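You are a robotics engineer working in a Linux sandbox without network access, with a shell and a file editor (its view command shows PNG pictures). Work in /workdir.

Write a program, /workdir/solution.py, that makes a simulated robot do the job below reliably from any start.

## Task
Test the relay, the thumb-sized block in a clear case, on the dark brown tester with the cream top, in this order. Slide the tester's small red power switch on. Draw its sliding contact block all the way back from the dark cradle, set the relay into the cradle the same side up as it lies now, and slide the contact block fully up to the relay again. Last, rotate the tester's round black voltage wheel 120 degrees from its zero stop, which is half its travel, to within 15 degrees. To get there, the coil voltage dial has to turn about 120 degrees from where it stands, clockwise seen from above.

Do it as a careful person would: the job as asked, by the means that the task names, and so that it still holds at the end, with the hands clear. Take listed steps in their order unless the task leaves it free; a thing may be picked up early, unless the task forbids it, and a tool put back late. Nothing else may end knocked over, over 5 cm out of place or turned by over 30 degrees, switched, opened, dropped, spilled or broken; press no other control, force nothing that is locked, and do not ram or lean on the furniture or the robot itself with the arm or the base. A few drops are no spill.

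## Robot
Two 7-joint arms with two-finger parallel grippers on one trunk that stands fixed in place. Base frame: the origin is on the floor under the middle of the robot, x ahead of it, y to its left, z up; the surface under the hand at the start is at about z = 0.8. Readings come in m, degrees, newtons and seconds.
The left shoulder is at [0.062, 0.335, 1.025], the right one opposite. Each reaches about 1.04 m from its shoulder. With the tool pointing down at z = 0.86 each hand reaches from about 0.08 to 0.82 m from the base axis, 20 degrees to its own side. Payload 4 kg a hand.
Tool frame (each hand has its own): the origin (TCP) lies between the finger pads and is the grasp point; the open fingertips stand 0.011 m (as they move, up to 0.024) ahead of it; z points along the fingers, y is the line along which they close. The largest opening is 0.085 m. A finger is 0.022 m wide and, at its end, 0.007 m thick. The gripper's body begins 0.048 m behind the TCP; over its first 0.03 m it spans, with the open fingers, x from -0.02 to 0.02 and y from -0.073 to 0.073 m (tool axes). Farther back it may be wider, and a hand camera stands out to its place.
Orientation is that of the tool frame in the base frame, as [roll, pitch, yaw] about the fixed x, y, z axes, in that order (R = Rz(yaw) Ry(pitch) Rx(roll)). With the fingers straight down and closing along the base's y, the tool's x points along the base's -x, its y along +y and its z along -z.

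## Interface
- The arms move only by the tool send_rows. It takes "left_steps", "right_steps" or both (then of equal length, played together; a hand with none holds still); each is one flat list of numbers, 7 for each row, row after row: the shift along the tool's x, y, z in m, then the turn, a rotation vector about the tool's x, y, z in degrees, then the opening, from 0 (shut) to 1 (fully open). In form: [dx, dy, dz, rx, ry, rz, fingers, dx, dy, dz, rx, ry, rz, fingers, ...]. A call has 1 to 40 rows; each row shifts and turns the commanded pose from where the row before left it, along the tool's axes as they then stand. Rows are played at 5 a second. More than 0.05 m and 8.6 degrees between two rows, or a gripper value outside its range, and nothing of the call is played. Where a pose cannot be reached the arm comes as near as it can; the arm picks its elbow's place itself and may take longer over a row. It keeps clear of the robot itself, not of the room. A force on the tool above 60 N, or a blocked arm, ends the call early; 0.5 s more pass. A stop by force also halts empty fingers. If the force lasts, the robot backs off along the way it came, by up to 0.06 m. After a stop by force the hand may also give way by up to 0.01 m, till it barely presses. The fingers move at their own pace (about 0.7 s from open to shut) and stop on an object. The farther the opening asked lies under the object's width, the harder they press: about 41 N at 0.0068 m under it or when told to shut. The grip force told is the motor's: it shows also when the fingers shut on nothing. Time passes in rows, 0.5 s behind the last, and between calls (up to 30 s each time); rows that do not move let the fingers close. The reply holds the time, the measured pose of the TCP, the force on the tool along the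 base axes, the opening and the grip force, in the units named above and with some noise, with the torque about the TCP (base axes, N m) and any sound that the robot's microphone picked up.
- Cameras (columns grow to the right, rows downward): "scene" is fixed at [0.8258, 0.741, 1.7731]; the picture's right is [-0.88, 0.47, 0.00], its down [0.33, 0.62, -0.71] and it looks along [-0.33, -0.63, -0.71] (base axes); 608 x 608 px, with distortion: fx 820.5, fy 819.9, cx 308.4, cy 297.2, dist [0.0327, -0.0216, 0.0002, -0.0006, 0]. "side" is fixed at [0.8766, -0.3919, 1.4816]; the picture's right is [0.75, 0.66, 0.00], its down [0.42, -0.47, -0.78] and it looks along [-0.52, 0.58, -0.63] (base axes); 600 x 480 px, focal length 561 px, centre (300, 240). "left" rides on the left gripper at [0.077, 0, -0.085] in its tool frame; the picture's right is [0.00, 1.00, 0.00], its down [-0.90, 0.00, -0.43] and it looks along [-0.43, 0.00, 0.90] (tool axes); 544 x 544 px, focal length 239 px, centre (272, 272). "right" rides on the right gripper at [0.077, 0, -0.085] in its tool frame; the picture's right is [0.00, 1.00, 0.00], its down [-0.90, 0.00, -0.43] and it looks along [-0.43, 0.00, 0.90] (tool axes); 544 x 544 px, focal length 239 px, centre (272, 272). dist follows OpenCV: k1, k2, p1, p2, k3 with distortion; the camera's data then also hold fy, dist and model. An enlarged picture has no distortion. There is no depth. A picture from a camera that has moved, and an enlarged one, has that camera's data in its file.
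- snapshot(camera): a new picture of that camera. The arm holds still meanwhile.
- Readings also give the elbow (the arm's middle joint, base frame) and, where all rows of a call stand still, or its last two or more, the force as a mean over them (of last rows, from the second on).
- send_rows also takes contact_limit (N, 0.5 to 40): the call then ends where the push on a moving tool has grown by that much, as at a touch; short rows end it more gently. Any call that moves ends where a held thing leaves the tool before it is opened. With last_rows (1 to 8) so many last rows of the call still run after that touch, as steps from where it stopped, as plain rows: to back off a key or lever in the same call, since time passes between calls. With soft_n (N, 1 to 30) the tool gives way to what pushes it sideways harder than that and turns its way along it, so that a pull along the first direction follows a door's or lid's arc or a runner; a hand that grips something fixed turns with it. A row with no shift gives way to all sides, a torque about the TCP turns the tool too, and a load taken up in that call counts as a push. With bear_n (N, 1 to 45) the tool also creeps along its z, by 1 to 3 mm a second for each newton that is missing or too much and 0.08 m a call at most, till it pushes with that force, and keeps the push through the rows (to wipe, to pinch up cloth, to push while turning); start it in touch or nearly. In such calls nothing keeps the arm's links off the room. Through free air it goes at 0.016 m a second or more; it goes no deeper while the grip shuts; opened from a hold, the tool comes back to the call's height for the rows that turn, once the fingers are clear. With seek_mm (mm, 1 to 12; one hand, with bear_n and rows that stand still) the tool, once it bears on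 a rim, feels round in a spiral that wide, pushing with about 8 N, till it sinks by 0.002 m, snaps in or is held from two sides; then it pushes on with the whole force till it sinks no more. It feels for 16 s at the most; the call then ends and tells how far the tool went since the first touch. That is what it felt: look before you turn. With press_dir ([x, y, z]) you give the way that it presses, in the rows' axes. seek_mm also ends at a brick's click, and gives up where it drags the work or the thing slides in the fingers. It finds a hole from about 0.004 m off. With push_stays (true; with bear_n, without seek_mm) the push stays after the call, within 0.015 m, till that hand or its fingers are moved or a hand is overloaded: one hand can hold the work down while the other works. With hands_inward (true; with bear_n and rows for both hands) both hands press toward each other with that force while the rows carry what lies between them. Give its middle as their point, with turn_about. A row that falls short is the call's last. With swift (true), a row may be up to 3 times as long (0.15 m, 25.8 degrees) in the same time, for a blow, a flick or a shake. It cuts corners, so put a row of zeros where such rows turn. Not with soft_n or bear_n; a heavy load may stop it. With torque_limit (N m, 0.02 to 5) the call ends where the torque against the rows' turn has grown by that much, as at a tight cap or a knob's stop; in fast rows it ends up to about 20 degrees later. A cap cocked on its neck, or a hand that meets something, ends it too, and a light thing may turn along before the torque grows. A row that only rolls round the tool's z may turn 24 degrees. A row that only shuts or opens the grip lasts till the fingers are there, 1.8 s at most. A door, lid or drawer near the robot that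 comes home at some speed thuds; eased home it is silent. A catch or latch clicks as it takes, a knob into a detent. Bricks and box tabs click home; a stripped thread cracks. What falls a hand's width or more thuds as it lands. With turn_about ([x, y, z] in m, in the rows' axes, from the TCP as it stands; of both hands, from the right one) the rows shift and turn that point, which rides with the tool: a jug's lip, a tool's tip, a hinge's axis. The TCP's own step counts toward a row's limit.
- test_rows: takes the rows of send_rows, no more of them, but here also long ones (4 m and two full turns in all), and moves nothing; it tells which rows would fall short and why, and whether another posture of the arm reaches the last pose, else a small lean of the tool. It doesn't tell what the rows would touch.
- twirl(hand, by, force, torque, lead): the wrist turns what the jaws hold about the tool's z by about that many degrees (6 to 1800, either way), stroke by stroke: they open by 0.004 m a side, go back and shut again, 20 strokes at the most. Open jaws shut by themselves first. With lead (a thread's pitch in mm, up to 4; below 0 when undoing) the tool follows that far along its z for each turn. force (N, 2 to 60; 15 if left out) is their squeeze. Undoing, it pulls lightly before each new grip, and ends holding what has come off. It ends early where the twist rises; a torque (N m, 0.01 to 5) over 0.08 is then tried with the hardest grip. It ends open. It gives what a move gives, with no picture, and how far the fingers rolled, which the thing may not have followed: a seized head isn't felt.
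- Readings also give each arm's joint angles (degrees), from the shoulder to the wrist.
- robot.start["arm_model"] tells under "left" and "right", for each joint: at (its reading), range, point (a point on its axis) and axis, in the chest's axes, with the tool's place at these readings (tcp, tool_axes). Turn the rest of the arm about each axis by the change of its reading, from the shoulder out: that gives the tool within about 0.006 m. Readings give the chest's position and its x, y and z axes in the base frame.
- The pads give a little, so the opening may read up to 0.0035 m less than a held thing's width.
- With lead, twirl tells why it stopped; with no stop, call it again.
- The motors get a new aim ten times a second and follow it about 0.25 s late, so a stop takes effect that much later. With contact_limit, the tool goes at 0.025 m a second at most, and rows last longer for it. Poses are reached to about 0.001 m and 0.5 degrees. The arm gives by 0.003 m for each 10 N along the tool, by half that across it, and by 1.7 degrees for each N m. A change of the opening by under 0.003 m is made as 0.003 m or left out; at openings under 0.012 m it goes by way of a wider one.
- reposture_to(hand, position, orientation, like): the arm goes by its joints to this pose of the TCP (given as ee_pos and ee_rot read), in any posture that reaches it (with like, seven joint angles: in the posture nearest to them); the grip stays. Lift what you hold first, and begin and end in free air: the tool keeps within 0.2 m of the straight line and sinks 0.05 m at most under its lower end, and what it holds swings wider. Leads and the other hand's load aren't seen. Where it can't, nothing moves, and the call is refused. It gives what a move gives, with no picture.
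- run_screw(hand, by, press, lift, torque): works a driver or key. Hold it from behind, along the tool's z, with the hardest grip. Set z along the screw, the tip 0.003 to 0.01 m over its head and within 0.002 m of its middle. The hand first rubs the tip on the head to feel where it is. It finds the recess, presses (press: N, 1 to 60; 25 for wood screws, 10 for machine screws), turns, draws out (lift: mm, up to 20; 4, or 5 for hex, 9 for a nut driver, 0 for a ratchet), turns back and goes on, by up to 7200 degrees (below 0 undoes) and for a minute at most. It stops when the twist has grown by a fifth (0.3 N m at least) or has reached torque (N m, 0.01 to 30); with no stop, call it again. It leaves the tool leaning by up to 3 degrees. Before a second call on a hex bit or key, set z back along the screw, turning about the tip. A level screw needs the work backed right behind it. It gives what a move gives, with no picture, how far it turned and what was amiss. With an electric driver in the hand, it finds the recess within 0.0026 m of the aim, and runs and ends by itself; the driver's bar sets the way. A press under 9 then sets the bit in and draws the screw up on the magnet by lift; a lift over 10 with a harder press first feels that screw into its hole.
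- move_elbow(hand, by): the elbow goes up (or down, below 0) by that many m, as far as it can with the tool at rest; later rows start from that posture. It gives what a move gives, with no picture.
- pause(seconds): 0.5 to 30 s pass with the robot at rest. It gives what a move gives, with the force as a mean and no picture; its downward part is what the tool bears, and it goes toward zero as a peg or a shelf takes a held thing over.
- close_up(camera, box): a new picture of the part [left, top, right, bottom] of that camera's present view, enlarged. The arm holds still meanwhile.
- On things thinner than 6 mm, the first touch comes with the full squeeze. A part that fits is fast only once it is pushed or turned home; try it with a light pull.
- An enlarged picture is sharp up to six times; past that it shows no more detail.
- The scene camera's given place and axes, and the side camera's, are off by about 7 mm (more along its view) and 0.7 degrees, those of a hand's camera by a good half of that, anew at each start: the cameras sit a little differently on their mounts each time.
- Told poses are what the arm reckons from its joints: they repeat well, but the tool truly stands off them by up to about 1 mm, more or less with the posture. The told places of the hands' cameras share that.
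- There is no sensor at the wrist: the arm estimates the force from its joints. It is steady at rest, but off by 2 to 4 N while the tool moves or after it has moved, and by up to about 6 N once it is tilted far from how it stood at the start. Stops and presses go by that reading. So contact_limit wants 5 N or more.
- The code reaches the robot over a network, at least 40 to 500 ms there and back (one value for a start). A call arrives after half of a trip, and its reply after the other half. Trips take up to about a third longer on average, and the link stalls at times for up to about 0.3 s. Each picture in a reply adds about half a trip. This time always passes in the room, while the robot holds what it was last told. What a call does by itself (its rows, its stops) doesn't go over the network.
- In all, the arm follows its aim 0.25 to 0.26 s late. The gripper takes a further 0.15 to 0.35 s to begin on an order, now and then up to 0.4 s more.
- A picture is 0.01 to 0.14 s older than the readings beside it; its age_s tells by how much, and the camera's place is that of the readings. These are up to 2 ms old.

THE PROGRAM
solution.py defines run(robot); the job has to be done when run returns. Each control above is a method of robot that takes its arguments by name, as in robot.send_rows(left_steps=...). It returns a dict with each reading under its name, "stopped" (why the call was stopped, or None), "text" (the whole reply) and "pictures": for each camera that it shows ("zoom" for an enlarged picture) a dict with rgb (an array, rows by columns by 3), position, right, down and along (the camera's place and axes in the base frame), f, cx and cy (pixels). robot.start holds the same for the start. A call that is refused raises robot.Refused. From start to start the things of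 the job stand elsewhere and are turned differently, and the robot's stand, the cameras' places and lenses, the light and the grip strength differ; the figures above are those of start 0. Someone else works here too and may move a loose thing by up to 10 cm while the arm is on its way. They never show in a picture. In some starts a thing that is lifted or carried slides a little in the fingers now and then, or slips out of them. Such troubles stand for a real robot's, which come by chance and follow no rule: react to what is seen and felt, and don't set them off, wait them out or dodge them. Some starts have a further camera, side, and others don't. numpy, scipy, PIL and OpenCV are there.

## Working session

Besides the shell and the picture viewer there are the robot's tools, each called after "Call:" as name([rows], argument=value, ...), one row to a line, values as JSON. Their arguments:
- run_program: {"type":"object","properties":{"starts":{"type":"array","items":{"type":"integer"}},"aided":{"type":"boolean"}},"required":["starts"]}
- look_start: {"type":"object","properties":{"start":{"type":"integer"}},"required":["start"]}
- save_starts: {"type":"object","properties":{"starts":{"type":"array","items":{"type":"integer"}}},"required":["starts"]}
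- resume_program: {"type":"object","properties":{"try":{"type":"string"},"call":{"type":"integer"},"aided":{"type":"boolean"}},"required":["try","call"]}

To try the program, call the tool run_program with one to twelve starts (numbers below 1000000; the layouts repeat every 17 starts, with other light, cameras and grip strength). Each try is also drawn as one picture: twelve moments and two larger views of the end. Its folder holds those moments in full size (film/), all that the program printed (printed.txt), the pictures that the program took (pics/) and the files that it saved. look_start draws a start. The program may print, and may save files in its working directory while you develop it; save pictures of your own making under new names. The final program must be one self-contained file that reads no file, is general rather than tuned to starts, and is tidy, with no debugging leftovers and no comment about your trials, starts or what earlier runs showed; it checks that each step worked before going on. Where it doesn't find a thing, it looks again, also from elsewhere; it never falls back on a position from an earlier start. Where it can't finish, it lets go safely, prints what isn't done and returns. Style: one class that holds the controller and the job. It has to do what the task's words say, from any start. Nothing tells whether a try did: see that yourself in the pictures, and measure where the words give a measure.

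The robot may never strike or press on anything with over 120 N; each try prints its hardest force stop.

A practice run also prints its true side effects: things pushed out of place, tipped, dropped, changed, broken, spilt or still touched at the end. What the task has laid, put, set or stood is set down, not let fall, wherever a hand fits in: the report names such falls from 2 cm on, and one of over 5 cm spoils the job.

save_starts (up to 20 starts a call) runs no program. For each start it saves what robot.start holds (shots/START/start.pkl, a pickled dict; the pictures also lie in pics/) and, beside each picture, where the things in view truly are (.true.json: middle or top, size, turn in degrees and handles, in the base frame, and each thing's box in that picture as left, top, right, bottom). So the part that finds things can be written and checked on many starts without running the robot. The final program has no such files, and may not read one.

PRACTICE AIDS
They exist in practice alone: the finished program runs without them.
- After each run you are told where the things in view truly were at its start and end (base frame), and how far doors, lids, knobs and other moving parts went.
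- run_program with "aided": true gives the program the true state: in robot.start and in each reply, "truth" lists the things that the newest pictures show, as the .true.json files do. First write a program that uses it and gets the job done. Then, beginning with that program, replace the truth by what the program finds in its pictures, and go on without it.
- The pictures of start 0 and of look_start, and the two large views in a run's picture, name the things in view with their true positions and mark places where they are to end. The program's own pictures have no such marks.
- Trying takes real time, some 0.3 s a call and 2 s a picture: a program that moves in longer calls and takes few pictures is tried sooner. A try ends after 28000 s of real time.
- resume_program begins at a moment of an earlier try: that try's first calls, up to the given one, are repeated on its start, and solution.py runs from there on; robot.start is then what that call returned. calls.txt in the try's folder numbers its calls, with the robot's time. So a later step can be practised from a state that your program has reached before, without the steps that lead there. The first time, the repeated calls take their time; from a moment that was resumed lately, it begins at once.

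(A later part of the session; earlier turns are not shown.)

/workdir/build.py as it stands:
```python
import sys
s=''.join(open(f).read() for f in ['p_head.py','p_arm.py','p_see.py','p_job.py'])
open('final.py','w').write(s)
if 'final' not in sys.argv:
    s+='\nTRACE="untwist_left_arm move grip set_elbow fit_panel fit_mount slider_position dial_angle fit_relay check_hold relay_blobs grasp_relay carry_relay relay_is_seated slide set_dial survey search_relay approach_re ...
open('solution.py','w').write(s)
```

View /workdir/v/s.png

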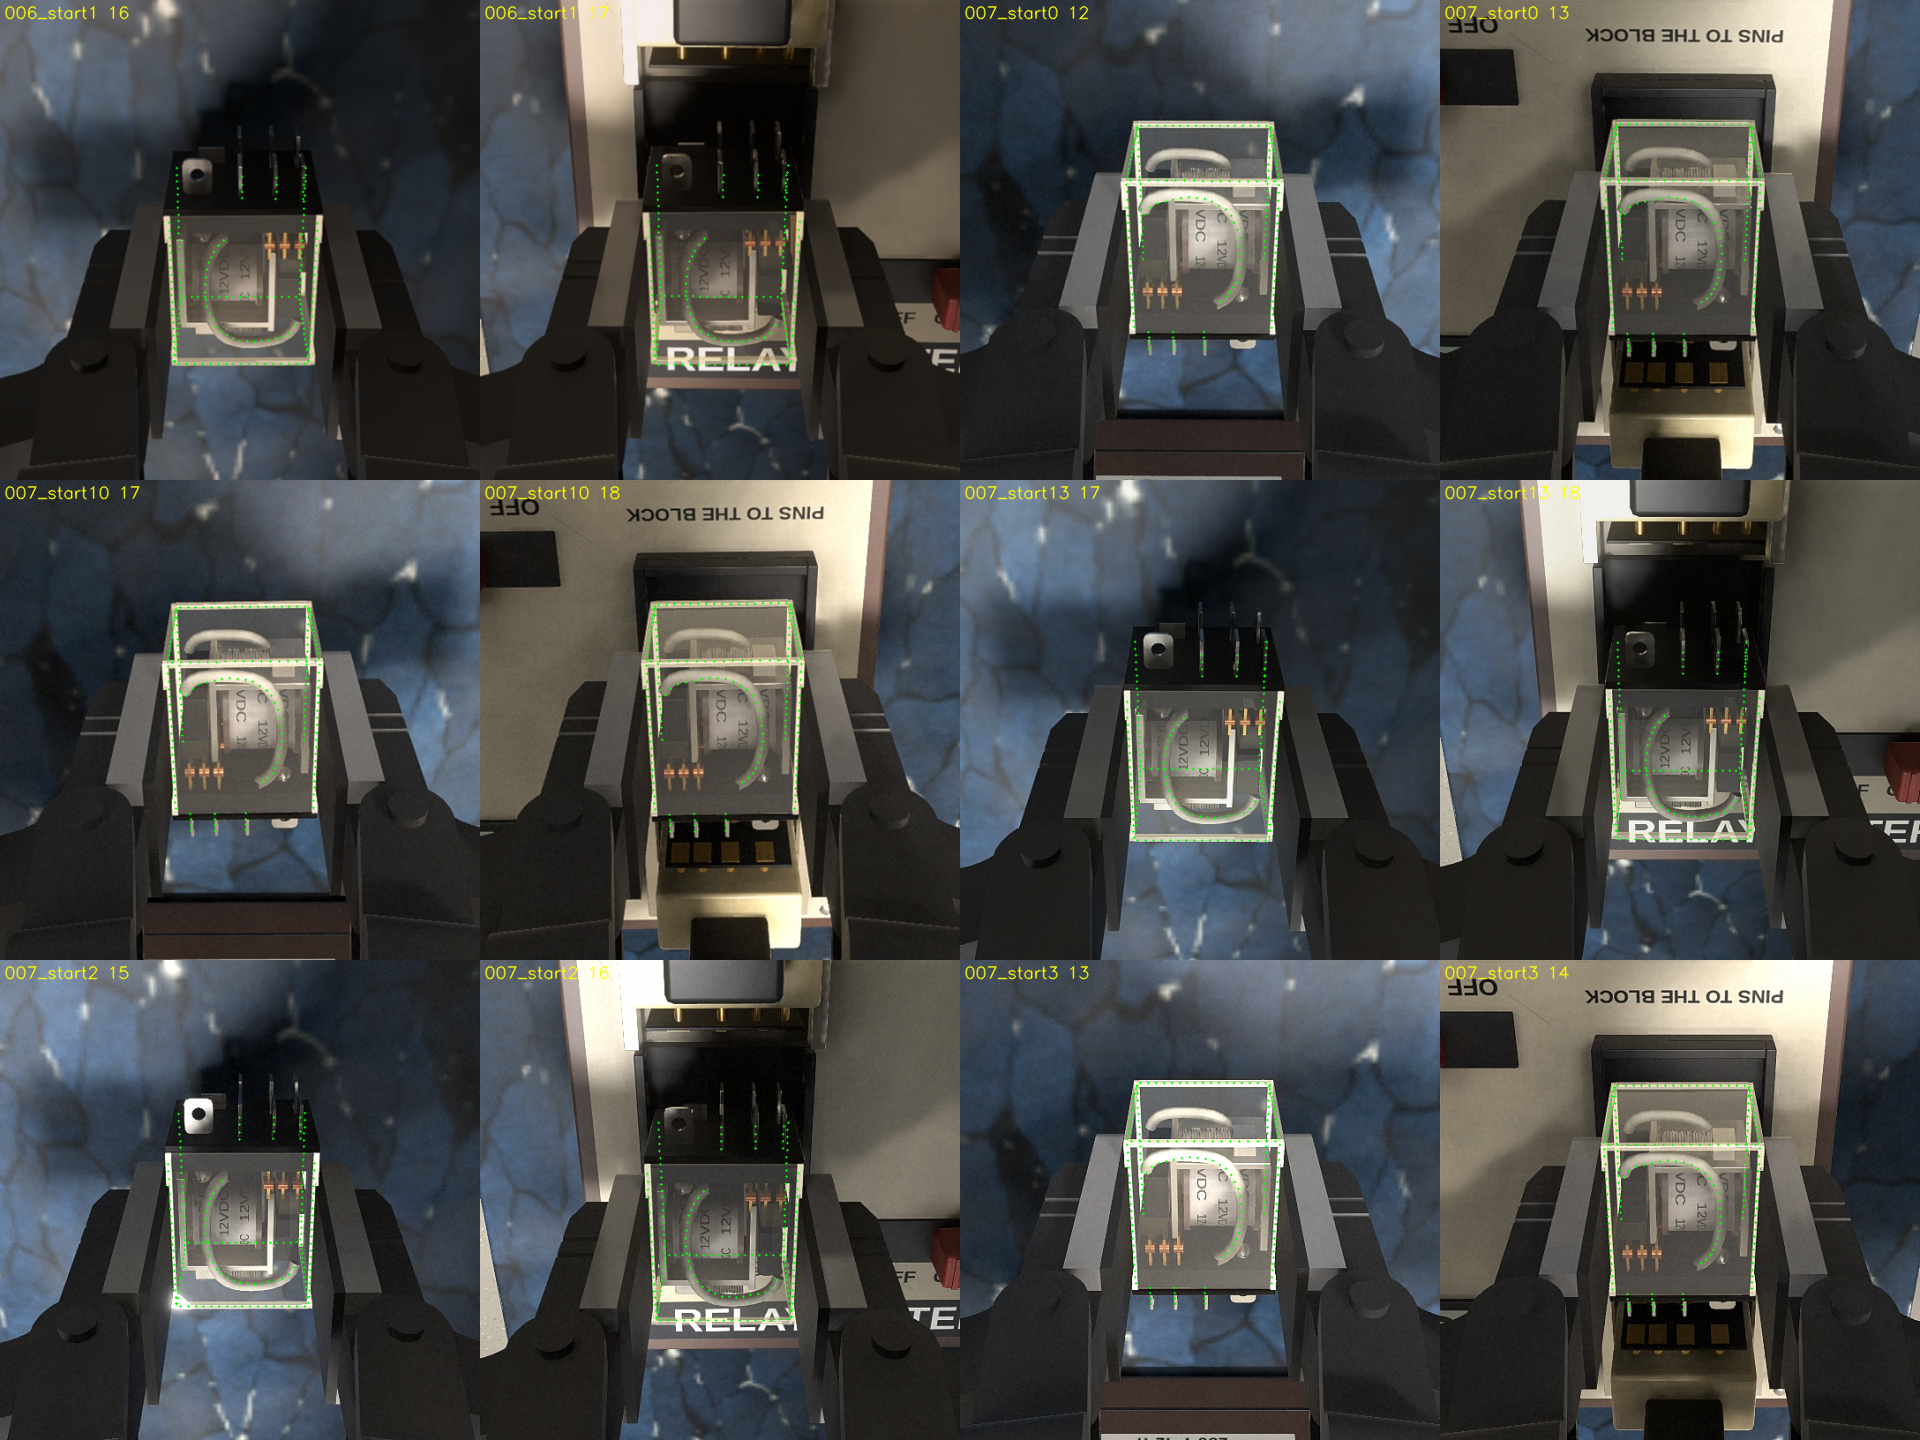

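```bash
cd /workdir && sed -i 's/12\.6/12.5/g' p_head.py && python3 build.py && grep -n "12\.5" p_head.py
```

```text
50:RELAY_EDGES = [[(12.5, y, z), (-19.5, y, z)] for y in (-12.5, 12.5) for z in (0.6, 20.4)] + [
51:    [(-19.5, -12.5, 0.6), (-19.5, 12.5, 0.6), (-19.5, 12.5, 20.4), (-19.5, -12.5, 20.4),
52:     (-19.5, -12.5, 0.6)]]
53:RELAY_WIRE = [[(-11, -10.3, 18.5), (-14, -8.3, 19), (-15.4, -3, 19), (-15, 1, 19), (-12.5, 4.5, 19),
```

Call:
run_program(starts=[4,5,6,7,8,9,11,12,14,15,16], aided=true)

```text
start 4: the program ran to its end; ended at 182 s after 135 calls; force stops 0; side effects: none; picture: runs/009_start4/film.png
truly, at the start (base frame, m): relay tester power switch middle [0.564, 0.088, 0.845], slid to 0.0 (shut 0.0, open 0.012); contact block middle [0.617, 0.128, 0.855], slid to 0.0195 (shut 0.0, open 0.02); clear relay middle [0.28, 0.101, 0.81], turned 153.0 degrees; relay cradle top [0.588, 0.128, 0.841], turned -90.0 degrees; coil voltage dial middle [0.584, 0.032, 0.846], turned to 0.0 degrees (shut 0.0, open 240.0); chip tester test key middle [0.568, -0.238, 0.84], slid to -0.0 (shut 0.0, open 0.002); test socket lid middle [0.613, -0.244, 0.853], turned to -0.0 degrees (shut 0.0, open 105.0); chip tester power switch middle [0.567, -0.306, 0.845], slid to 0.0 (shut 0.0, open 0.012); spare memory chip middle [0.524, -0.118, 0.806], turned -90.0 degrees; spare memory chip middle [0.55, -0.118, 0.806], turned -98.0 degrees; spare memory chip middle [0.576, -0.118, 0.806], turned -82.0 degrees; chip tray middle [0.55, -0.09, 0.805], turned -90.0 degrees; chip tester middle [0.595, -0.28, 0.828], turned -90.0 degrees; window EPROM middle [0.523, -0.068, 0.806], turned -94.0 degrees; window EPROM middle [0.55, -0.068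, 0.806], turned -89.0 degrees; window EPROM middle [0.577, -0.068, 0.806], turned -94.0 degrees
truly, at the end (base frame, m): relay tester power switch middle [0.564, 0.076, 0.845], slid to 0.012 (shut 0.0, open 0.012); contact block middle [0.636, 0.128, 0.855], slid to 0.0 (shut 0.0, open 0.02); clear relay middle [0.589, 0.128, 0.851], turned -90.0 degrees; relay cradle top [0.588, 0.128, 0.841], turned -90.0 degrees; coil voltage dial middle [0.584, 0.032, 0.846], turned to 0.0 degrees (shut 0.0, open 240.0); sprung relay contacts middle [0.625, 0.127, 0.852], slid to -0.0 (shut 0.0, open 0.004); relay tester middle [0.594, 0.08, 0.822], turned -90.0 degrees; window EPROM middle [0.577, -0.068, 0.806], turned -94.0 degrees; window EPROM middle [0.55, -0.068, 0.806], turned -89.0 degrees; window EPROM middle [0.523, -0.068, 0.806], turned -94.0 degrees; chip tray middle [0.55, -0.09, 0.805], turned -90.0 degrees; spare memory chip middle [0.576, -0.118, 0.806], turned -82.0 degrees; spare memory chip middle [0.55, -0.118, 0.806], turned -98.0 degrees; red scrap tray middle [0.85, 0.145, 0.813], turned -90.0 degrees; spare memory chip middle [0.524, -0.118, 0.806], turned -90.0 degrees; relay tester cord middle [0.874, 0.056, 0.816]
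truly, parts that move: relay tester power switch slides from 0 (shut) to 12 (open) mm: 0 at the start, 0 to 12 on the way, 12 at the end; contact block slides from 0 (shut) to 20 (open) mm: 19.5 at the start, -0 to 19.5 on the way, 0 at the end; coil voltage dial turns from 0 (shut) to 240 (open) degrees: 0 at the start, 0 to 0 on the way, 0 at the end; chip tester test key slides from 0 (shut) to 2 (open) mm: -0 at the start, -0 to -0 on the way, -0 at the end; test socket lid turns from 0 (shut) to 105 (open) degrees: -0 at the start, -0 to -0 on the way, -0 at the end; chip tester power switch slides from 0 (shut) to 12 (open) mm: 0 at the start, 0 to 0 on the way, 0 at the end; sprung relay contacts slides from 0 (shut) to 4 (open) mm: -0 at the start, -0 to -0 on the way, -0 at the end; UV eraser start key slides from 0 (shut) to 2 (open) mm: -0 at the start, -0 to -0 on the way, -0 at the end
Stopped: the relay isn't to be seen. Not done: setting the relay into the cradle, sliding the block up, turning the dial, the last check.

start 5: the program ran to its end; ended at 152 s after 90 calls; force stops 0; side effects: none; picture: runs/009_start5/film.png
truly, at the start (base frame, m): relay tester power switch middle [0.564, 0.088, 0.845], slid to 0.0 (shut 0.0, open 0.012); contact block middle [0.617, 0.128, 0.855], slid to 0.0195 (shut 0.0, open 0.02); clear relay middle [0.335, -0.002, 0.81], turned 137.0 degrees; relay cradle top [0.588, 0.128, 0.841], turned -90.0 degrees; coil voltage dial middle [0.584, 0.032, 0.846], turned to 0.0 degrees (shut 0.0, open 240.0); test socket lid middle [0.613, -0.244, 0.853], turned to -0.0 degrees (shut 0.0, open 105.0); chip tester test key middle [0.568, -0.238, 0.84], slid to -0.0 (shut 0.0, open 0.002);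 spare memory chip middle [0.576, -0.118, 0.806], turned -82.0 degrees; chip tester power switch middle [0.567, -0.306, 0.845], slid to 0.0 (shut 0.0, open 0.012); spare memory chip middle [0.55, -0.118, 0.806], turned -98.0 degrees; spare memory chip middle [0.524, -0.118, 0.806], turned -90.0 degrees; chip tester middle [0.595, -0.28, 0.828], turned -90.0 degrees; chip tray middle [0.55, -0.09, 0.805], turned -90.0 degrees; window EPROM middle [0.577, -0.068, 0.806], turned -94.0 degrees; window EPROM middle [0.55, -0.068, 0.806], turned -89.0 degrees; window EPROM middle [0.523, -0.068, 0.806], turned -94.0 degrees
truly, at the end (base frame, m): relay tester power switch middle [0.564, 0.076, 0.845], slid to 0.012 (shut 0.0, open 0.012); contact block middle [0.617, 0.128, 0.855], slid to 0.0194 (shut 0.0, open 0.02); clear relay middle [0.585, 0.128, 0.851], turned -90.0 degrees; relay cradle top [0.588, 0.128, 0.841], turned -90.0 degrees; coil voltage dial middle [0.584, 0.032, 0.846], turned to 119.0 degrees (shut 0.0, open 240.0); sprung relay contacts middle [0.608, 0.127, 0.852], slid to 0.0018 (shut 0.0, open 0.004); relay tester middle [0.594, 0.08, 0.822], turned -90.0 degrees; window EPROM middle [0.577, -0.068, 0.806], turned -94.0 degrees; window EPROM middle [0.55, -0.068, 0.806], turned -89.0 degrees; UV eraser start key middle [0.807, -0.058, 0.874], slid to -0.0 (shut 0.0, open 0.002); window EPROM middle [0.523, -0.068, 0.806], turned -94.0 degrees; chip tray middle [0.55, -0.09, 0.805], turned -90.0 degrees; spare memory chip middle [0.576, -0.118, 0.806], turned -82.0 degrees; UV eraser power switch middle [0.806, -0.106, 0.879], slid to 0.0 (shut 0.0, open 0.012); spare memory chip middle [0.55, -0.118, 0.806], turned -98.0 degrees; spare memory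 chip middle [0.524, -0.118, 0.806], turned -90.0 degrees
truly, parts that move: relay tester power switch slides from 0 (shut) to 12 (open) mm: 0 at the start, 0 to 12 on the way, 12 at the end; contact block slides from 0 (shut) to 20 (open) mm: 19.5 at the start, -0 to 19.5 on the way, 19.4 at the end; coil voltage dial turns from 0 (shut) to 240 (open) degrees: 0 at the start, 0 to 119 on the way, 119 at the end; test socket lid turns from 0 (shut) to 105 (open) degrees: -0 at the start, -0 to -0 on the way, -0 at the end; chip tester test key slides from 0 (shut) to 2 (open) mm: -0 at the start, -0 to -0 on the way, -0 at the end; chip tester power switch slides from 0 (shut) to 12 (open) mm: 0 at the start, 0 to 0 on the way, 0 at the end; UV eraser power switch slides from 0 (shut) to 12 (open) mm: 0 at the start, 0 to 0 on the way, 0 at the end; sprung relay contacts slides from 0 (shut) to 4 (open) mm: -0 at the start, -0 to 1.9 on the way, 1.8 at the end
The relay is in the tester, the power is on and the dial is set.

start 6: the program ran to its end; ended at 142 s after 88 calls; force stops 0; side effects: none; picture: runs/009_start6/film.png
truly, at the start (base frame, m): relay tester power switch middle [0.564, 0.088, 0.845], slid to 0.0 (shut 0.0, open 0.012); contact block middle [0.617, 0.128, 0.855], slid to 0.0195 (shut 0.0, open 0.02); clear relay middle [0.326, -0.05, 0.81], turned -83.0 degrees; relay cradle top [0.588, 0.128, 0.841], turned -90.0 degrees; coil voltage dial middle [0.584, 0.032, 0.846], turned to 0.0 degrees (shut 0.0, open 240.0); chip tester test key middle [0.568, -0.238, 0.84], slid to -0.0 (shut 0.0, open 0.002); test socket lid middle [0.613, -0.244, 0.853], turned to -0.0 degrees (shut 0.0, open 105.0); chip tester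 power switch middle [0.567, -0.306, 0.845], slid to 0.0 (shut 0.0, open 0.012); spare memory chip middle [0.524, -0.118, 0.806], turned -90.0 degrees; spare memory chip middle [0.55, -0.118, 0.806], turned -98.0 degrees; chip tester middle [0.595, -0.28, 0.828], turned -90.0 degrees; spare memory chip middle [0.576, -0.118, 0.806], turned -82.0 degrees; chip tray middle [0.55, -0.09, 0.805], turned -90.0 degrees; window EPROM middle [0.523, -0.068, 0.806], turned -94.0 degrees; window EPROM middle [0.55, -0.068, 0.806], turned -89.0 degrees; window EPROM middle [0.577, -0.068, 0.806], turned -94.0 degrees
truly, at the end (base frame, m): relay tester power switch middle [0.564, 0.076, 0.845], slid to 0.012 (shut 0.0, open 0.012); contact block middle [0.617, 0.128, 0.855], slid to 0.0194 (shut 0.0, open 0.02); clear relay middle [0.585, 0.128, 0.851], turned -90.0 degrees; relay cradle top [0.588, 0.128, 0.841], turned -90.0 degrees; coil voltage dial middle [0.584, 0.032, 0.846], turned to 120.7 degrees (shut 0.0, open 240.0); sprung relay contacts middle [0.608, 0.127, 0.852], slid to 0.0018 (shut 0.0, open 0.004); relay tester middle [0.594, 0.08, 0.822], turned -90.0 degrees; window EPROM middle [0.577, -0.068, 0.806], turned -94.0 degrees; window EPROM middle [0.55, -0.068, 0.806], turned -89.0 degrees; window EPROM middle [0.523, -0.068, 0.806], turned -94.0 degrees; chip tray middle [0.55, -0.09, 0.805], turned -90.0 degrees; spare memory chip middle [0.576, -0.118, 0.806], turned -82.0 degrees; spare memory chip middle [0.55, -0.118, 0.806], turned -98.0 degrees; spare memory chip middle [0.524, -0.118, 0.806], turned -90.0 degrees; red scrap tray middle [0.85, 0.145, 0.813], turned -90.0 degrees; eraser drawer middle [0.81, -0.09, 0.817], slid to 0.0 (shut 0.0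, open 0.1)
truly, parts that move: relay tester power switch slides from 0 (shut) to 12 (open) mm: 0 at the start, 0 to 12 on the way, 12 at the end; contact block slides from 0 (shut) to 20 (open) mm: 19.5 at the start, -0 to 19.5 on the way, 19.4 at the end; coil voltage dial turns from 0 (shut) to 240 (open) degrees: 0 at the start, 0 to 120.7 on the way, 120.7 at the end; chip tester test key slides from 0 (shut) to 2 (open) mm: -0 at the start, -0 to -0 on the way, -0 at the end; test socket lid turns from 0 (shut) to 105 (open) degrees: -0 at the start, -0 to -0 on the way, -0 at the end; chip tester power switch slides from 0 (shut) to 12 (open) mm: 0 at the start, 0 to 0 on the way, 0 at the end; sprung relay contacts slides from 0 (shut) to 4 (open) mm: -0 at the start, -0 to 1.9 on the way, 1.8 at the end; UV eraser start key slides from 0 (shut) to 2 (open) mm: -0 at the start, -0 to -0 on the way, -0 at the end
The relay is in the tester, the power is on and the dial is set.

start 7: the program ran to its end; ended at 129 s after 81 calls; force stops 0; side effects: none; picture: runs/009_start7/film.png
truly, at the start (base frame, m): relay tester power switch middle [0.564, 0.088, 0.845], slid to 0.0 (shut 0.0, open 0.012); contact block middle [0.617, 0.128, 0.855], slid to 0.0195 (shut 0.0, open 0.02); clear relay middle [0.414, 0.064, 0.81], turned -104.0 degrees; relay cradle top [0.588, 0.128, 0.841], turned -90.0 degrees; coil voltage dial middle [0.584, 0.032, 0.846], turned to 0.0 degrees (shut 0.0, open 240.0); test socket lid middle [0.613, -0.244, 0.853], turned to -0.0 degrees (shut 0.0, open 105.0); chip tester test key middle [0.568, -0.238, 0.84], slid to -0.0 (shut 0.0, open 0.002); chip tester power switch middle [0.567, -0.306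, 0.845], slid to 0.0 (shut 0.0, open 0.012); chip tester middle [0.595, -0.28, 0.828], turned -90.0 degrees; spare memory chip middle [0.576, -0.118, 0.806], turned -82.0 degrees; spare memory chip middle [0.55, -0.118, 0.806], turned -98.0 degrees; spare memory chip middle [0.524, -0.118, 0.806], turned -90.0 degrees; chip tray middle [0.55, -0.09, 0.805], turned -90.0 degrees; window EPROM middle [0.577, -0.068, 0.806], turned -94.0 degrees; window EPROM middle [0.55, -0.068, 0.806], turned -89.0 degrees; window EPROM middle [0.523, -0.068, 0.806], turned -94.0 degrees
truly, at the end (base frame, m): relay tester power switch middle [0.564, 0.076, 0.845], slid to 0.012 (shut 0.0, open 0.012); contact block middle [0.617, 0.128, 0.855], slid to 0.0194 (shut 0.0, open 0.02); clear relay middle [0.585, 0.128, 0.851], turned -90.0 degrees; relay cradle top [0.588, 0.128, 0.841], turned -90.0 degrees; coil voltage dial middle [0.584, 0.032, 0.846], turned to 119.2 degrees (shut 0.0, open 240.0); sprung relay contacts middle [0.608, 0.127, 0.852], slid to 0.0018 (shut 0.0, open 0.004); relay tester middle [0.594, 0.08, 0.822], turned -90.0 degrees; window EPROM middle [0.577, -0.068, 0.806], turned -94.0 degrees; window EPROM middle [0.55, -0.068, 0.806], turned -89.0 degrees; UV eraser start key middle [0.807, -0.058, 0.874], slid to -0.0 (shut 0.0, open 0.002); window EPROM middle [0.523, -0.068, 0.806], turned -94.0 degrees; chip tray middle [0.55, -0.09, 0.805], turned -90.0 degrees; spare memory chip middle [0.576, -0.118, 0.806], turned -82.0 degrees; UV eraser power switch middle [0.806, -0.106, 0.879], slid to 0.0 (shut 0.0, open 0.012); spare memory chip middle [0.55, -0.118, 0.806], turned -98.0 degrees; spare memory chip middle [0.524, -0.118, 0.806], turned -90.0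 degrees
truly, parts that move: relay tester power switch slides from 0 (shut) to 12 (open) mm: 0 at the start, 0 to 12 on the way, 12 at the end; contact block slides from 0 (shut) to 20 (open) mm: 19.5 at the start, -0 to 19.5 on the way, 19.4 at the end; coil voltage dial turns from 0 (shut) to 240 (open) degrees: 0 at the start, 0 to 119.6 on the way, 119.2 at the end; test socket lid turns from 0 (shut) to 105 (open) degrees: -0 at the start, -0 to -0 on the way, -0 at the end; chip tester test key slides from 0 (shut) to 2 (open) mm: -0 at the start, -0 to -0 on the way, -0 at the end; chip tester power switch slides from 0 (shut) to 12 (open) mm: 0 at the start, 0 to 0 on the way, 0 at the end; UV eraser power switch slides from 0 (shut) to 12 (open) mm: 0 at the start, 0 to 0 on the way, 0 at the end; sprung relay contacts slides from 0 (shut) to 4 (open) mm: -0 at the start, -0 to 1.9 on the way, 1.8 at the end
The relay is in the tester, the power is on and the dial is set.

start 8: the program ran to its end; ended at 148 s after 89 calls; force stops 0; side effects: none; picture: runs/009_start8/film.png
truly, at the start (base frame, m): relay tester power switch middle [0.564, 0.088, 0.845], slid to 0.0 (shut 0.0, open 0.012); contact block middle [0.617, 0.128, 0.855], slid to 0.0195 (shut 0.0, open 0.02); clear relay middle [0.255, -0.021, 0.81], turned -39.0 degrees; relay cradle top [0.588, 0.128, 0.841], turned -90.0 degrees; coil voltage dial middle [0.584, 0.032, 0.846], turned to 0.0 degrees (shut 0.0, open 240.0); chip tester test key middle [0.568, -0.238, 0.84], slid to -0.0 (shut 0.0, open 0.002); test socket lid middle [0.613, -0.244, 0.853], turned to -0.0 degrees (shut 0.0, open 105.0); spare memory chip middle [0.524, -0.118, 0.806], turned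 -90.0 degrees; spare memory chip middle [0.55, -0.118, 0.806], turned -98.0 degrees; spare memory chip middle [0.576, -0.118, 0.806], turned -82.0 degrees; chip tester power switch middle [0.567, -0.306, 0.845], slid to 0.0 (shut 0.0, open 0.012); chip tray middle [0.55, -0.09, 0.805], turned -90.0 degrees; window EPROM middle [0.523, -0.068, 0.806], turned -94.0 degrees; window EPROM middle [0.55, -0.068, 0.806], turned -89.0 degrees; window EPROM middle [0.577, -0.068, 0.806], turned -94.0 degrees; chip tester middle [0.595, -0.28, 0.828], turned -90.0 degrees
truly, at the end (base frame, m): relay tester power switch middle [0.564, 0.076, 0.845], slid to 0.012 (shut 0.0, open 0.012); contact block middle [0.617, 0.128, 0.855], slid to 0.0194 (shut 0.0, open 0.02); clear relay middle [0.585, 0.127, 0.851], turned -90.0 degrees; relay cradle top [0.588, 0.128, 0.841], turned -90.0 degrees; coil voltage dial middle [0.584, 0.032, 0.846], turned to 121.2 degrees (shut 0.0, open 240.0); sprung relay contacts middle [0.608, 0.127, 0.852], slid to 0.0018 (shut 0.0, open 0.004); relay tester middle [0.594, 0.08, 0.822], turned -90.0 degrees; window EPROM middle [0.577, -0.068, 0.806], turned -94.0 degrees; window EPROM middle [0.55, -0.068, 0.806], turned -89.0 degrees; UV eraser start key middle [0.807, -0.058, 0.874], slid to -0.0 (shut 0.0, open 0.002); window EPROM middle [0.523, -0.068, 0.806], turned -94.0 degrees; chip tray middle [0.55, -0.09, 0.805], turned -90.0 degrees; spare memory chip middle [0.576, -0.118, 0.806], turned -82.0 degrees; spare memory chip middle [0.55, -0.118, 0.806], turned -98.0 degrees; spare memory chip middle [0.524, -0.118, 0.806], turned -90.0 degrees; red scrap tray middle [0.85, 0.145, 0.813], turned -90.0 degrees
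truly, parts that move: relay tester power switch slides from 0 (shut) to 12 (open) mm: 0 at the start, 0 to 12 on the way, 12 at the end; contact block slides from 0 (shut) to 20 (open) mm: 19.5 at the start, -0 to 19.5 on the way, 19.4 at the end; coil voltage dial turns from 0 (shut) to 240 (open) degrees: 0 at the start, 0 to 121.2 on the way, 121.2 at the end; chip tester test key slides from 0 (shut) to 2 (open) mm: -0 at the start, -0 to -0 on the way, -0 at the end; test socket lid turns from 0 (shut) to 105 (open) degrees: -0 at the start, -0 to -0 on the way, -0 at the end; chip tester power switch slides from 0 (shut) to 12 (open) mm: 0 at the start, 0 to 0 on the way, 0 at the end; sprung relay contacts slides from 0 (shut) to 4 (open) mm: -0 at the start, -0 to 1.9 on the way, 1.8 at the end; UV eraser start key slides from 0 (shut) to 2 (open) mm: -0 at the start, -0 to -0 on the way, -0 at the end
The relay is in the tester, the power is on and the dial is set.

start 9: the program ran to its end; ended at 143 s after 88 calls; force stops 0; side effects: none; picture: runs/009_start9/film.png
truly, at the start (base frame, m): relay tester power switch middle [0.514, 0.138, 0.845], slid to 0.0 (shut 0.0, open 0.012); contact block middle [0.567, 0.178, 0.855], slid to 0.0195 (shut 0.0, open 0.02); clear relay middle [0.266, -0.072, 0.81], turned 11.0 degrees; relay cradle top [0.538, 0.178, 0.841], turned -90.0 degrees; coil voltage dial middle [0.534, 0.082, 0.846], turned to 0.0 degrees (shut 0.0, open 240.0); test socket lid middle [0.563, -0.194, 0.853], turned to -0.0 degrees (shut 0.0, open 105.0); chip tester test key middle [0.518, -0.188, 0.84], slid to -0.0 (shut 0.0, open 0.002); chip tester power switch middle [0.517, -0.256, 0.845], slid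 to 0.0 (shut 0.0, open 0.012); chip tester middle [0.545, -0.23, 0.828], turned -90.0 degrees; spare memory chip middle [0.526, -0.068, 0.806], turned -82.0 degrees; spare memory chip middle [0.5, -0.068, 0.806], turned -98.0 degrees; spare memory chip middle [0.474, -0.068, 0.806], turned -90.0 degrees; chip tray middle [0.5, -0.04, 0.805], turned -90.0 degrees; window EPROM middle [0.527, -0.018, 0.806], turned -94.0 degrees; window EPROM middle [0.5, -0.018, 0.806], turned -89.0 degrees; window EPROM middle [0.473, -0.018, 0.806], turned -94.0 degrees
truly, at the end (base frame, m): relay tester power switch middle [0.514, 0.126, 0.845], slid to 0.012 (shut 0.0, open 0.012); contact block middle [0.567, 0.178, 0.855], slid to 0.0194 (shut 0.0, open 0.02); clear relay middle [0.535, 0.177, 0.851], turned -90.0 degrees; relay cradle top [0.538, 0.178, 0.841], turned -90.0 degrees; coil voltage dial middle [0.534, 0.082, 0.846], turned to 120.6 degrees (shut 0.0, open 240.0); sprung relay contacts middle [0.558, 0.177, 0.852], slid to 0.0018 (shut 0.0, open 0.004); relay tester middle [0.544, 0.13, 0.822], turned -90.0 degrees; window EPROM middle [0.527, -0.018, 0.806], turned -94.0 degrees; window EPROM middle [0.5, -0.018, 0.806], turned -89.0 degrees; UV eraser start key middle [0.757, -0.008, 0.874], slid to -0.0 (shut 0.0, open 0.002); window EPROM middle [0.473, -0.018, 0.806], turned -94.0 degrees; chip tray middle [0.5, -0.04, 0.805], turned -90.0 degrees; spare memory chip middle [0.526, -0.068, 0.806], turned -82.0 degrees; UV eraser power switch middle [0.756, -0.056, 0.879], slid to 0.0 (shut 0.0, open 0.012); spare memory chip middle [0.5, -0.068, 0.806], turned -98.0 degrees; spare memory chip middle [0.474, -0.068, 0.806], turned -90.0 degrees
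truly, parts that move: relay tester power switch slides from 0 (shut) to 12 (open) mm: 0 at the start, 0 to 12 on the way, 12 at the end; contact block slides from 0 (shut) to 20 (open) mm: 19.5 at the start, -0 to 19.5 on the way, 19.4 at the end; coil voltage dial turns from 0 (shut) to 240 (open) degrees: 0 at the start, 0 to 120.6 on the way, 120.6 at the end; test socket lid turns from 0 (shut) to 105 (open) degrees: -0 at the start, -0 to -0 on the way, -0 at the end; chip tester test key slides from 0 (shut) to 2 (open) mm: -0 at the start, -0 to -0 on the way, -0 at the end; chip tester power switch slides from 0 (shut) to 12 (open) mm: 0 at the start, 0 to 0 on the way, 0 at the end; UV eraser power switch slides from 0 (shut) to 12 (open) mm: 0 at the start, 0 to 0 on the way, 0 at the end; sprung relay contacts slides from 0 (shut) to 4 (open) mm: -0 at the start, -0 to 1.9 on the way, 1.8 at the end
The relay is in the tester, the power is on and the dial is set.

start 11: the program ran to its end; ended at 145 s after 92 calls; force stops 0; side effects: none; picture: runs/009_start11/film.png
truly, at the start (base frame, m): relay tester power switch middle [0.614, 0.088, 0.845], slid to 0.0 (shut 0.0, open 0.012); contact block middle [0.667, 0.128, 0.855], slid to 0.0195 (shut 0.0, open 0.02); clear relay middle [0.337, -0.137, 0.81], turned 110.0 degrees; relay cradle top [0.638, 0.128, 0.841], turned -90.0 degrees; coil voltage dial middle [0.634, 0.032, 0.846], turned to 0.0 degrees (shut 0.0, open 240.0); sprung relay contacts middle [0.656, 0.127, 0.852], slid to -0.0 (shut 0.0, open 0.004); relay tester middle [0.644, 0.08, 0.822], turned -90.0 degrees; sponge middle [0.75, 0.5, 0.836]
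truly, at the end (base frame, m): relay tester power switch middle [0.614, 0.076, 0.845], slid to 0.012 (shut 0.0, open 0.012); contact block middle [0.667, 0.128, 0.855], slid to 0.0194 (shut 0.0, open 0.02); clear relay middle [0.635, 0.128, 0.851], turned -90.0 degrees; relay cradle top [0.638, 0.128, 0.841], turned -90.0 degrees; coil voltage dial middle [0.634, 0.032, 0.846], turned to 119.8 degrees (shut 0.0, open 240.0); sprung relay contacts middle [0.658, 0.127, 0.852], slid to 0.0018 (shut 0.0, open 0.004); relay tester middle [0.644, 0.08, 0.822], turned -90.0 degrees; window EPROM middle [0.627, -0.068, 0.806], turned -94.0 degrees; window EPROM middle [0.6, -0.068, 0.806], turned -89.0 degrees; UV eraser start key middle [0.857, -0.058, 0.874], slid to -0.0 (shut 0.0, open 0.002); window EPROM middle [0.573, -0.068, 0.806], turned -94.0 degrees; chip tray middle [0.6, -0.09, 0.805], turned -90.0 degrees; spare memory chip middle [0.626, -0.118, 0.806], turned -82.0 degrees; spare memory chip middle [0.6, -0.118, 0.806], turned -98.0 degrees; spare memory chip middle [0.574, -0.118, 0.806], turned -90.0 degrees; red scrap tray middle [0.9, 0.145, 0.813], turned -90.0 degrees
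truly, parts that move: relay tester power switch slides from 0 (shut) to 12 (open) mm: 0 at the start, 0 to 12 on the way, 12 at the end; contact block slides from 0 (shut) to 20 (open) mm: 19.5 at the start, -0 to 19.5 on the way, 19.4 at the end; coil voltage dial turns from 0 (shut) to 240 (open) degrees: 0 at the start, 0 to 119.8 on the way, 119.8 at the end; sprung relay contacts slides from 0 (shut) to 4 (open) mm: -0 at the start, -0 to 1.9 on the way, 1.8 at the end; chip tester power switch slides from 0 (shut) to 12 (open) mm: 0 at the start, 0 to 0 on the way, 0 at the end; chip tester test key slides from 0 (shut) to 2 (open) mm: -0 at the start, -0 to -0 on the way, -0 at the end; UV eraser start key slides from 0 (shut) to 2 (open) mm: -0 at the start, -0 to -0 on the way, -0 at the end; eraser drawer slides from 0 (shut) to 100 (open) mm: 0 at the start, 0 to 0 on the way, 0 at the end
The relay is in the tester, the power is on and the dial is set.

start 12: the program ran to its end; ended at 127 s after 85 calls; force stops 0; side effects: none; picture: runs/009_start12/film.png
truly, at the start (base frame, m): relay tester power switch middle [0.564, 0.088, 0.845], slid to 0.0 (shut 0.0, open 0.012); contact block middle [0.617, 0.128, 0.855], slid to 0.0195 (shut 0.0, open 0.02); clear relay middle [0.326, 0.093, 0.81], turned 112.0 degrees; relay cradle top [0.588, 0.128, 0.841], turned -90.0 degrees; coil voltage dial middle [0.584, 0.032, 0.846], turned to 0.0 degrees (shut 0.0, open 240.0); chip tester test key middle [0.568, -0.238, 0.84], slid to -0.0 (shut 0.0, open 0.002); test socket lid middle [0.613, -0.244, 0.853], turned to -0.0 degrees (shut 0.0, open 105.0); chip tester power switch middle [0.567, -0.306, 0.845], slid to 0.0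 (shut 0.0, open 0.012); spare memory chip middle [0.524, -0.118, 0.806], turned -90.0 degrees; spare memory chip middle [0.55, -0.118, 0.806], turned -98.0 degrees; chip tester middle [0.595, -0.28, 0.828], turned -90.0 degrees; spare memory chip middle [0.576, -0.118, 0.806], turned -82.0 degrees; chip tray middle [0.55, -0.09, 0.805], turned -90.0 degrees; window EPROM middle [0.523, -0.068, 0.806], turned -94.0 degrees; window EPROM middle [0.55, -0.068, 0.806], turned -89.0 degrees; window EPROM middle [0.577, -0.068, 0.806], turned -94.0 degrees
truly, at the end (base frame, m): relay tester power switch middle [0.564, 0.076, 0.845], slid to 0.012 (shut 0.0, open 0.012); contact block middle [0.617, 0.128, 0.855], slid to 0.0194 (shut 0.0, open 0.02); clear relay middle [0.585, 0.128, 0.851], turned -90.0 degrees; relay cradle top [0.588, 0.128, 0.841], turned -90.0 degrees; coil voltage dial middle [0.584, 0.032, 0.846], turned to 120.6 degrees (shut 0.0, open 240.0); sprung relay contacts middle [0.608, 0.127, 0.852], slid to 0.0018 (shut 0.0, open 0.004); relay tester middle [0.594, 0.08, 0.822], turned -90.0 degrees; window EPROM middle [0.577, -0.068, 0.806], turned -94.0 degrees; window EPROM middle [0.55, -0.068, 0.806], turned -89.0 degrees; UV eraser start key middle [0.807, -0.058, 0.874], slid to -0.0 (shut 0.0, open 0.002); window EPROM middle [0.523, -0.068, 0.806], turned -94.0 degrees; chip tray middle [0.55, -0.09, 0.805], turned -90.0 degrees; spare memory chip middle [0.576, -0.118, 0.806], turned -82.0 degrees; UV eraser power switch middle [0.806, -0.106, 0.879], slid to 0.0 (shut 0.0, open 0.012); spare memory chip middle [0.55, -0.118, 0.806], turned -98.0 degrees; spare memory chip middle [0.524, -0.118, 0.806], turned -90.0 degrees
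truly, parts that move: relay tester power switch slides from 0 (shut) to 12 (open) mm: 0 at the start, 0 to 12 on the way, 12 at the end; contact block slides from 0 (shut) to 20 (open) mm: 19.5 at the start, -0 to 19.5 on the way, 19.4 at the end; coil voltage dial turns from 0 (shut) to 240 (open) degrees: 0 at the start, 0 to 120.6 on the way, 120.6 at the end; chip tester test key slides from 0 (shut) to 2 (open) mm: -0 at the start, -0 to -0 on the way, -0 at the end; test socket lid turns from 0 (shut) to 105 (open) degrees: -0 at the start, -0 to -0 on the way, -0 at the end; chip tester power switch slides from 0 (shut) to 12 (open) mm: 0 at the start, 0 to 0 on the way, 0 at the end; sprung relay contacts slides from 0 (shut) to 4 (open) mm: -0 at the start, -0 to 1.9 on the way, 1.8 at the end; UV eraser start key slides from 0 (shut) to 2 (open) mm: -0 at the start, -0 to -0 on the way, -0 at the end
The relay is in the tester, the power is on and the dial is set.

start 14: the program ran to its end; ended at 147 s after 98 calls; force stops 0; side effects: none; picture: runs/009_start14/film.png
truly, at the start (base frame, m): relay tester power switch middle [0.564, 0.088, 0.845], slid to 0.0 (shut 0.0, open 0.012); contact block middle [0.617, 0.128, 0.855], slid to 0.0195 (shut 0.0, open 0.02); clear relay middle [0.266, -0.009, 0.81], turned -54.0 degrees; relay cradle top [0.588, 0.128, 0.841], turned -90.0 degrees; coil voltage dial middle [0.584, 0.032, 0.846], turned to 0.0 degrees (shut 0.0, open 240.0); window EPROM middle [0.523, -0.068, 0.806], turned -94.0 degrees; spare memory chip middle [0.524, -0.118, 0.806], turned -90.0 degrees; window EPROM middle [0.55, -0.068, 0.806], turned -89.0 degrees; spare memory chip middle [0.55, -0.118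, 0.806], turned -98.0 degrees; chip tray middle [0.55, -0.09, 0.805], turned -90.0 degrees; sprung relay contacts middle [0.606, 0.127, 0.852], slid to -0.0 (shut 0.0, open 0.004); window EPROM middle [0.577, -0.068, 0.806], turned -94.0 degrees; spare memory chip middle [0.576, -0.118, 0.806], turned -82.0 degrees; chip tester test key middle [0.568, -0.238, 0.84], slid to -0.0 (shut 0.0, open 0.002); test socket lid middle [0.613, -0.244, 0.853], turned to -0.0 degrees (shut 0.0, open 105.0); relay tester middle [0.594, 0.08, 0.822], turned -90.0 degrees
truly, at the end (base frame, m): relay tester power switch middle [0.564, 0.076, 0.845], slid to 0.012 (shut 0.0, open 0.012); contact block middle [0.617, 0.128, 0.855], slid to 0.0194 (shut 0.0, open 0.02); clear relay middle [0.585, 0.128, 0.851], turned -90.0 degrees; relay cradle top [0.588, 0.128, 0.841], turned -90.0 degrees; coil voltage dial middle [0.584, 0.032, 0.846], turned to 119.5 degrees (shut 0.0, open 240.0); sprung relay contacts middle [0.608, 0.127, 0.852], slid to 0.0018 (shut 0.0, open 0.004); relay tester middle [0.594, 0.08, 0.822], turned -90.0 degrees; window EPROM middle [0.577, -0.068, 0.806], turned -94.0 degrees; window EPROM middle [0.55, -0.068, 0.806], turned -89.0 degrees; UV eraser start key middle [0.807, -0.058, 0.874], slid to -0.0 (shut 0.0, open 0.002); window EPROM middle [0.523, -0.068, 0.806], turned -94.0 degrees; chip tray middle [0.55, -0.09, 0.805], turned -90.0 degrees; spare memory chip middle [0.576, -0.118, 0.806], turned -82.0 degrees; UV eraser power switch middle [0.806, -0.106, 0.879], slid to 0.0 (shut 0.0, open 0.012); spare memory chip middle [0.55, -0.118, 0.806], turned -98.0 degrees; spare memory chip middle [0.524, -0.118, 0.806], turned -90.0 degrees
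truly, parts that move: relay tester power switch slides from 0 (shut) to 12 (open) mm: 0 at the start, 0 to 12 on the way, 12 at the end; contact block slides from 0 (shut) to 20 (open) mm: 19.5 at the start, -0 to 19.5 on the way, 19.4 at the end; coil voltage dial turns from 0 (shut) to 240 (open) degrees: 0 at the start, 0 to 119.5 on the way, 119.5 at the end; sprung relay contacts slides from 0 (shut) to 4 (open) mm: -0 at the start, -0 to 1.9 on the way, 1.8 at the end; chip tester test key slides from 0 (shut) to 2 (open) mm: -0 at the start, -0 to -0 on the way, -0 at the end; test socket lid turns from 0 (shut) to 105 (open) degrees: -0 at the start, -0 to -0 on the way, -0 at the end; UV eraser start key slides from 0 (shut) to 2 (open) mm: -0 at the start, -0 to -0 on the way, -0 at the end; UV eraser power switch slides from 0 (shut) to 12 (open) mm: 0 at the start, 0 to 0 on the way, 0 at the end
The relay is in the tester, the power is on and the dial is set.

start 15: the program ran to its end; ended at 157 s after 139 calls; force stops 0; side effects: relay tipped; picture: runs/009_start15/film.png
truly, at the start (base frame, m): relay tester power switch middle [0.564, 0.088, 0.845], slid to 0.0 (shut 0.0, open 0.012); contact block middle [0.617, 0.128, 0.855], slid to 0.0195 (shut 0.0, open 0.02); clear relay middle [0.402, 0.033, 0.81], turned -126.0 degrees; relay cradle top [0.588, 0.128, 0.841], turned -90.0 degrees; coil voltage dial middle [0.584, 0.032, 0.846], turned to 0.0 degrees (shut 0.0, open 240.0); test socket lid middle [0.613, -0.244, 0.853], turned to -0.0 degrees (shut 0.0, open 105.0); chip tester test key middle [0.568, -0.238, 0.84], slid to -0.0 (shut 0.0, open 0.002); chip tester power switch middle [0.567, -0.306, 0.845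], slid to 0.0 (shut 0.0, open 0.012); spare memory chip middle [0.576, -0.118, 0.806], turned -82.0 degrees; chip tester middle [0.595, -0.28, 0.828], turned -90.0 degrees; spare memory chip middle [0.55, -0.118, 0.806], turned -98.0 degrees; UV eraser power switch middle [0.806, -0.106, 0.879], slid to 0.0 (shut 0.0, open 0.012); spare memory chip middle [0.524, -0.118, 0.806], turned -90.0 degrees; window EPROM middle [0.577, -0.068, 0.806], turned -94.0 degrees; chip tray middle [0.55, -0.09, 0.805], turned -90.0 degrees; window EPROM middle [0.55, -0.068, 0.806], turned -89.0 degrees
truly, at the end (base frame, m): relay tester power switch middle [0.564, 0.076, 0.845], slid to 0.012 (shut 0.0, open 0.012); contact block middle [0.636, 0.128, 0.855], slid to 0.0 (shut 0.0, open 0.02); clear relay middle [0.553, 0.129, 0.852], turned -90.0 degrees; relay cradle top [0.588, 0.128, 0.841], turned -90.0 degrees; coil voltage dial middle [0.584, 0.032, 0.846], turned to 0.0 degrees (shut 0.0, open 240.0); sprung relay contacts middle [0.625, 0.127, 0.852], slid to -0.0 (shut 0.0, open 0.004); relay tester middle [0.594, 0.08, 0.822], turned -90.0 degrees; window EPROM middle [0.577, -0.068, 0.806], turned -94.0 degrees; window EPROM middle [0.55, -0.068, 0.806], turned -89.0 degrees; window EPROM middle [0.523, -0.068, 0.806], turned -94.0 degrees; UV eraser start key middle [0.807, -0.058, 0.874], slid to -0.0 (shut 0.0, open 0.002); chip tray middle [0.55, -0.09, 0.805], turned -90.0 degrees; spare memory chip middle [0.576, -0.118, 0.806], turned -82.0 degrees; spare memory chip middle [0.55, -0.118, 0.806], turned -98.0 degrees; red scrap tray middle [0.85, 0.145, 0.813], turned -90.0 degrees; spare memory chip middle [0.524, -0.118, 0.806], turned -90.0 degrees
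truly, parts that move: relay tester power switch slides from 0 (shut) to 12 (open) mm: 0 at the start, 0 to 12 on the way, 12 at the end; contact block slides from 0 (shut) to 20 (open) mm: 19.5 at the start, -0 to 19.5 on the way, 0 at the end; coil voltage dial turns from 0 (shut) to 240 (open) degrees: 0 at the start, 0 to 0 on the way, 0 at the end; test socket lid turns from 0 (shut) to 105 (open) degrees: -0 at the start, -0 to -0 on the way, -0 at the end; chip tester test key slides from 0 (shut) to 2 (open) mm: -0 at the start, -0 to -0 on the way, -0 at the end; chip tester power switch slides from 0 (shut) to 12 (open) mm: 0 at the start, 0 to 0 on the way, 0 at the end; UV eraser power switch slides from 0 (shut) to 12 (open) mm: 0 at the start, 0 to 0 on the way, 0 at the end; UV eraser start key slides from 0 (shut) to 2 (open) mm: -0 at the start, -0 to -0 on the way, -0 at the end
Stopped: the relay isn't to be seen. Not done: setting the relay into the cradle, sliding the block up, turning the dial, the last check.

start 16: the program ran to its end; ended at 120 s after 76 calls; force stops 0; side effects: none; picture: runs/009_start16/film.png
truly, at the start (base frame, m): relay tester power switch middle [0.564, 0.088, 0.845], slid to 0.0 (shut 0.0, open 0.012); contact block middle [0.617, 0.128, 0.855], slid to 0.0195 (shut 0.0, open 0.02); clear relay middle [0.282, 0.038, 0.81], turned -61.0 degrees; relay cradle top [0.588, 0.128, 0.841], turned -90.0 degrees; coil voltage dial middle [0.584, 0.032, 0.846], turned to 0.0 degrees (shut 0.0, open 240.0); spare memory chip middle [0.524, -0.118, 0.806], turned -90.0 degrees; window EPROM middle [0.523, -0.068, 0.806], turned -94.0 degrees; chip tester test key middle [0.568, -0.238, 0.84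], slid to -0.0 (shut 0.0, open 0.002); spare memory chip middle [0.55, -0.118, 0.806], turned -98.0 degrees; chip tray middle [0.55, -0.09, 0.805], turned -90.0 degrees; window EPROM middle [0.55, -0.068, 0.806], turned -89.0 degrees; spare memory chip middle [0.576, -0.118, 0.806], turned -82.0 degrees; chip tester power switch middle [0.567, -0.306, 0.845], slid to 0.0 (shut 0.0, open 0.012); window EPROM middle [0.577, -0.068, 0.806], turned -94.0 degrees; test socket lid middle [0.613, -0.244, 0.853], turned to -0.0 degrees (shut 0.0, open 105.0); chip tester middle [0.595, -0.28, 0.828], turned -90.0 degrees
truly, at the end (base frame, m): relay tester power switch middle [0.564, 0.076, 0.845], slid to 0.012 (shut 0.0, open 0.012); contact block middle [0.617, 0.128, 0.855], slid to 0.0194 (shut 0.0, open 0.02); clear relay middle [0.585, 0.128, 0.851], turned -90.0 degrees; relay cradle top [0.588, 0.128, 0.841], turned -90.0 degrees; coil voltage dial middle [0.584, 0.032, 0.846], turned to 120.6 degrees (shut 0.0, open 240.0); sprung relay contacts middle [0.608, 0.127, 0.852], slid to 0.0018 (shut 0.0, open 0.004); relay tester middle [0.594, 0.08, 0.822], turned -90.0 degrees; window EPROM middle [0.577, -0.068, 0.806], turned -94.0 degrees; window EPROM middle [0.55, -0.068, 0.806], turned -89.0 degrees; window EPROM middle [0.523, -0.068, 0.806], turned -94.0 degrees; chip tray middle [0.55, -0.09, 0.805], turned -90.0 degrees; spare memory chip middle [0.576, -0.118, 0.806], turned -82.0 degrees; spare memory chip middle [0.55, -0.118, 0.806], turned -98.0 degrees; spare memory chip middle [0.524, -0.118, 0.806], turned -90.0 degrees; red scrap tray middle [0.85, 0.145, 0.813], turned -90.0 degrees; eraser drawer middle [0.81, -0.09, 0.817], slid to 0.0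 (shut 0.0, open 0.1)
truly, parts that move: relay tester power switch slides from 0 (shut) to 12 (open) mm: 0 at the start, 0 to 12 on the way, 12 at the end; contact block slides from 0 (shut) to 20 (open) mm: 19.5 at the start, -0 to 19.5 on the way, 19.4 at the end; coil voltage dial turns from 0 (shut) to 240 (open) degrees: 0 at the start, 0 to 120.8 on the way, 120.6 at the end; chip tester test key slides from 0 (shut) to 2 (open) mm: -0 at the start, -0 to -0 on the way, -0 at the end; chip tester power switch slides from 0 (shut) to 12 (open) mm: 0 at the start, 0 to 0 on the way, 0 at the end; test socket lid turns from 0 (shut) to 105 (open) degrees: -0 at the start, -0 to -0 on the way, -0 at the end; sprung relay contacts slides from 0 (shut) to 4 (open) mm: -0 at the start, -0 to 1.9 on the way, 1.8 at the end; eraser drawer slides from 0 (shut) to 100 (open) mm: 0 at the start, 0 to 0 on the way, 0 at the end
The relay is in the tester, the power is on and the dial is set.
```

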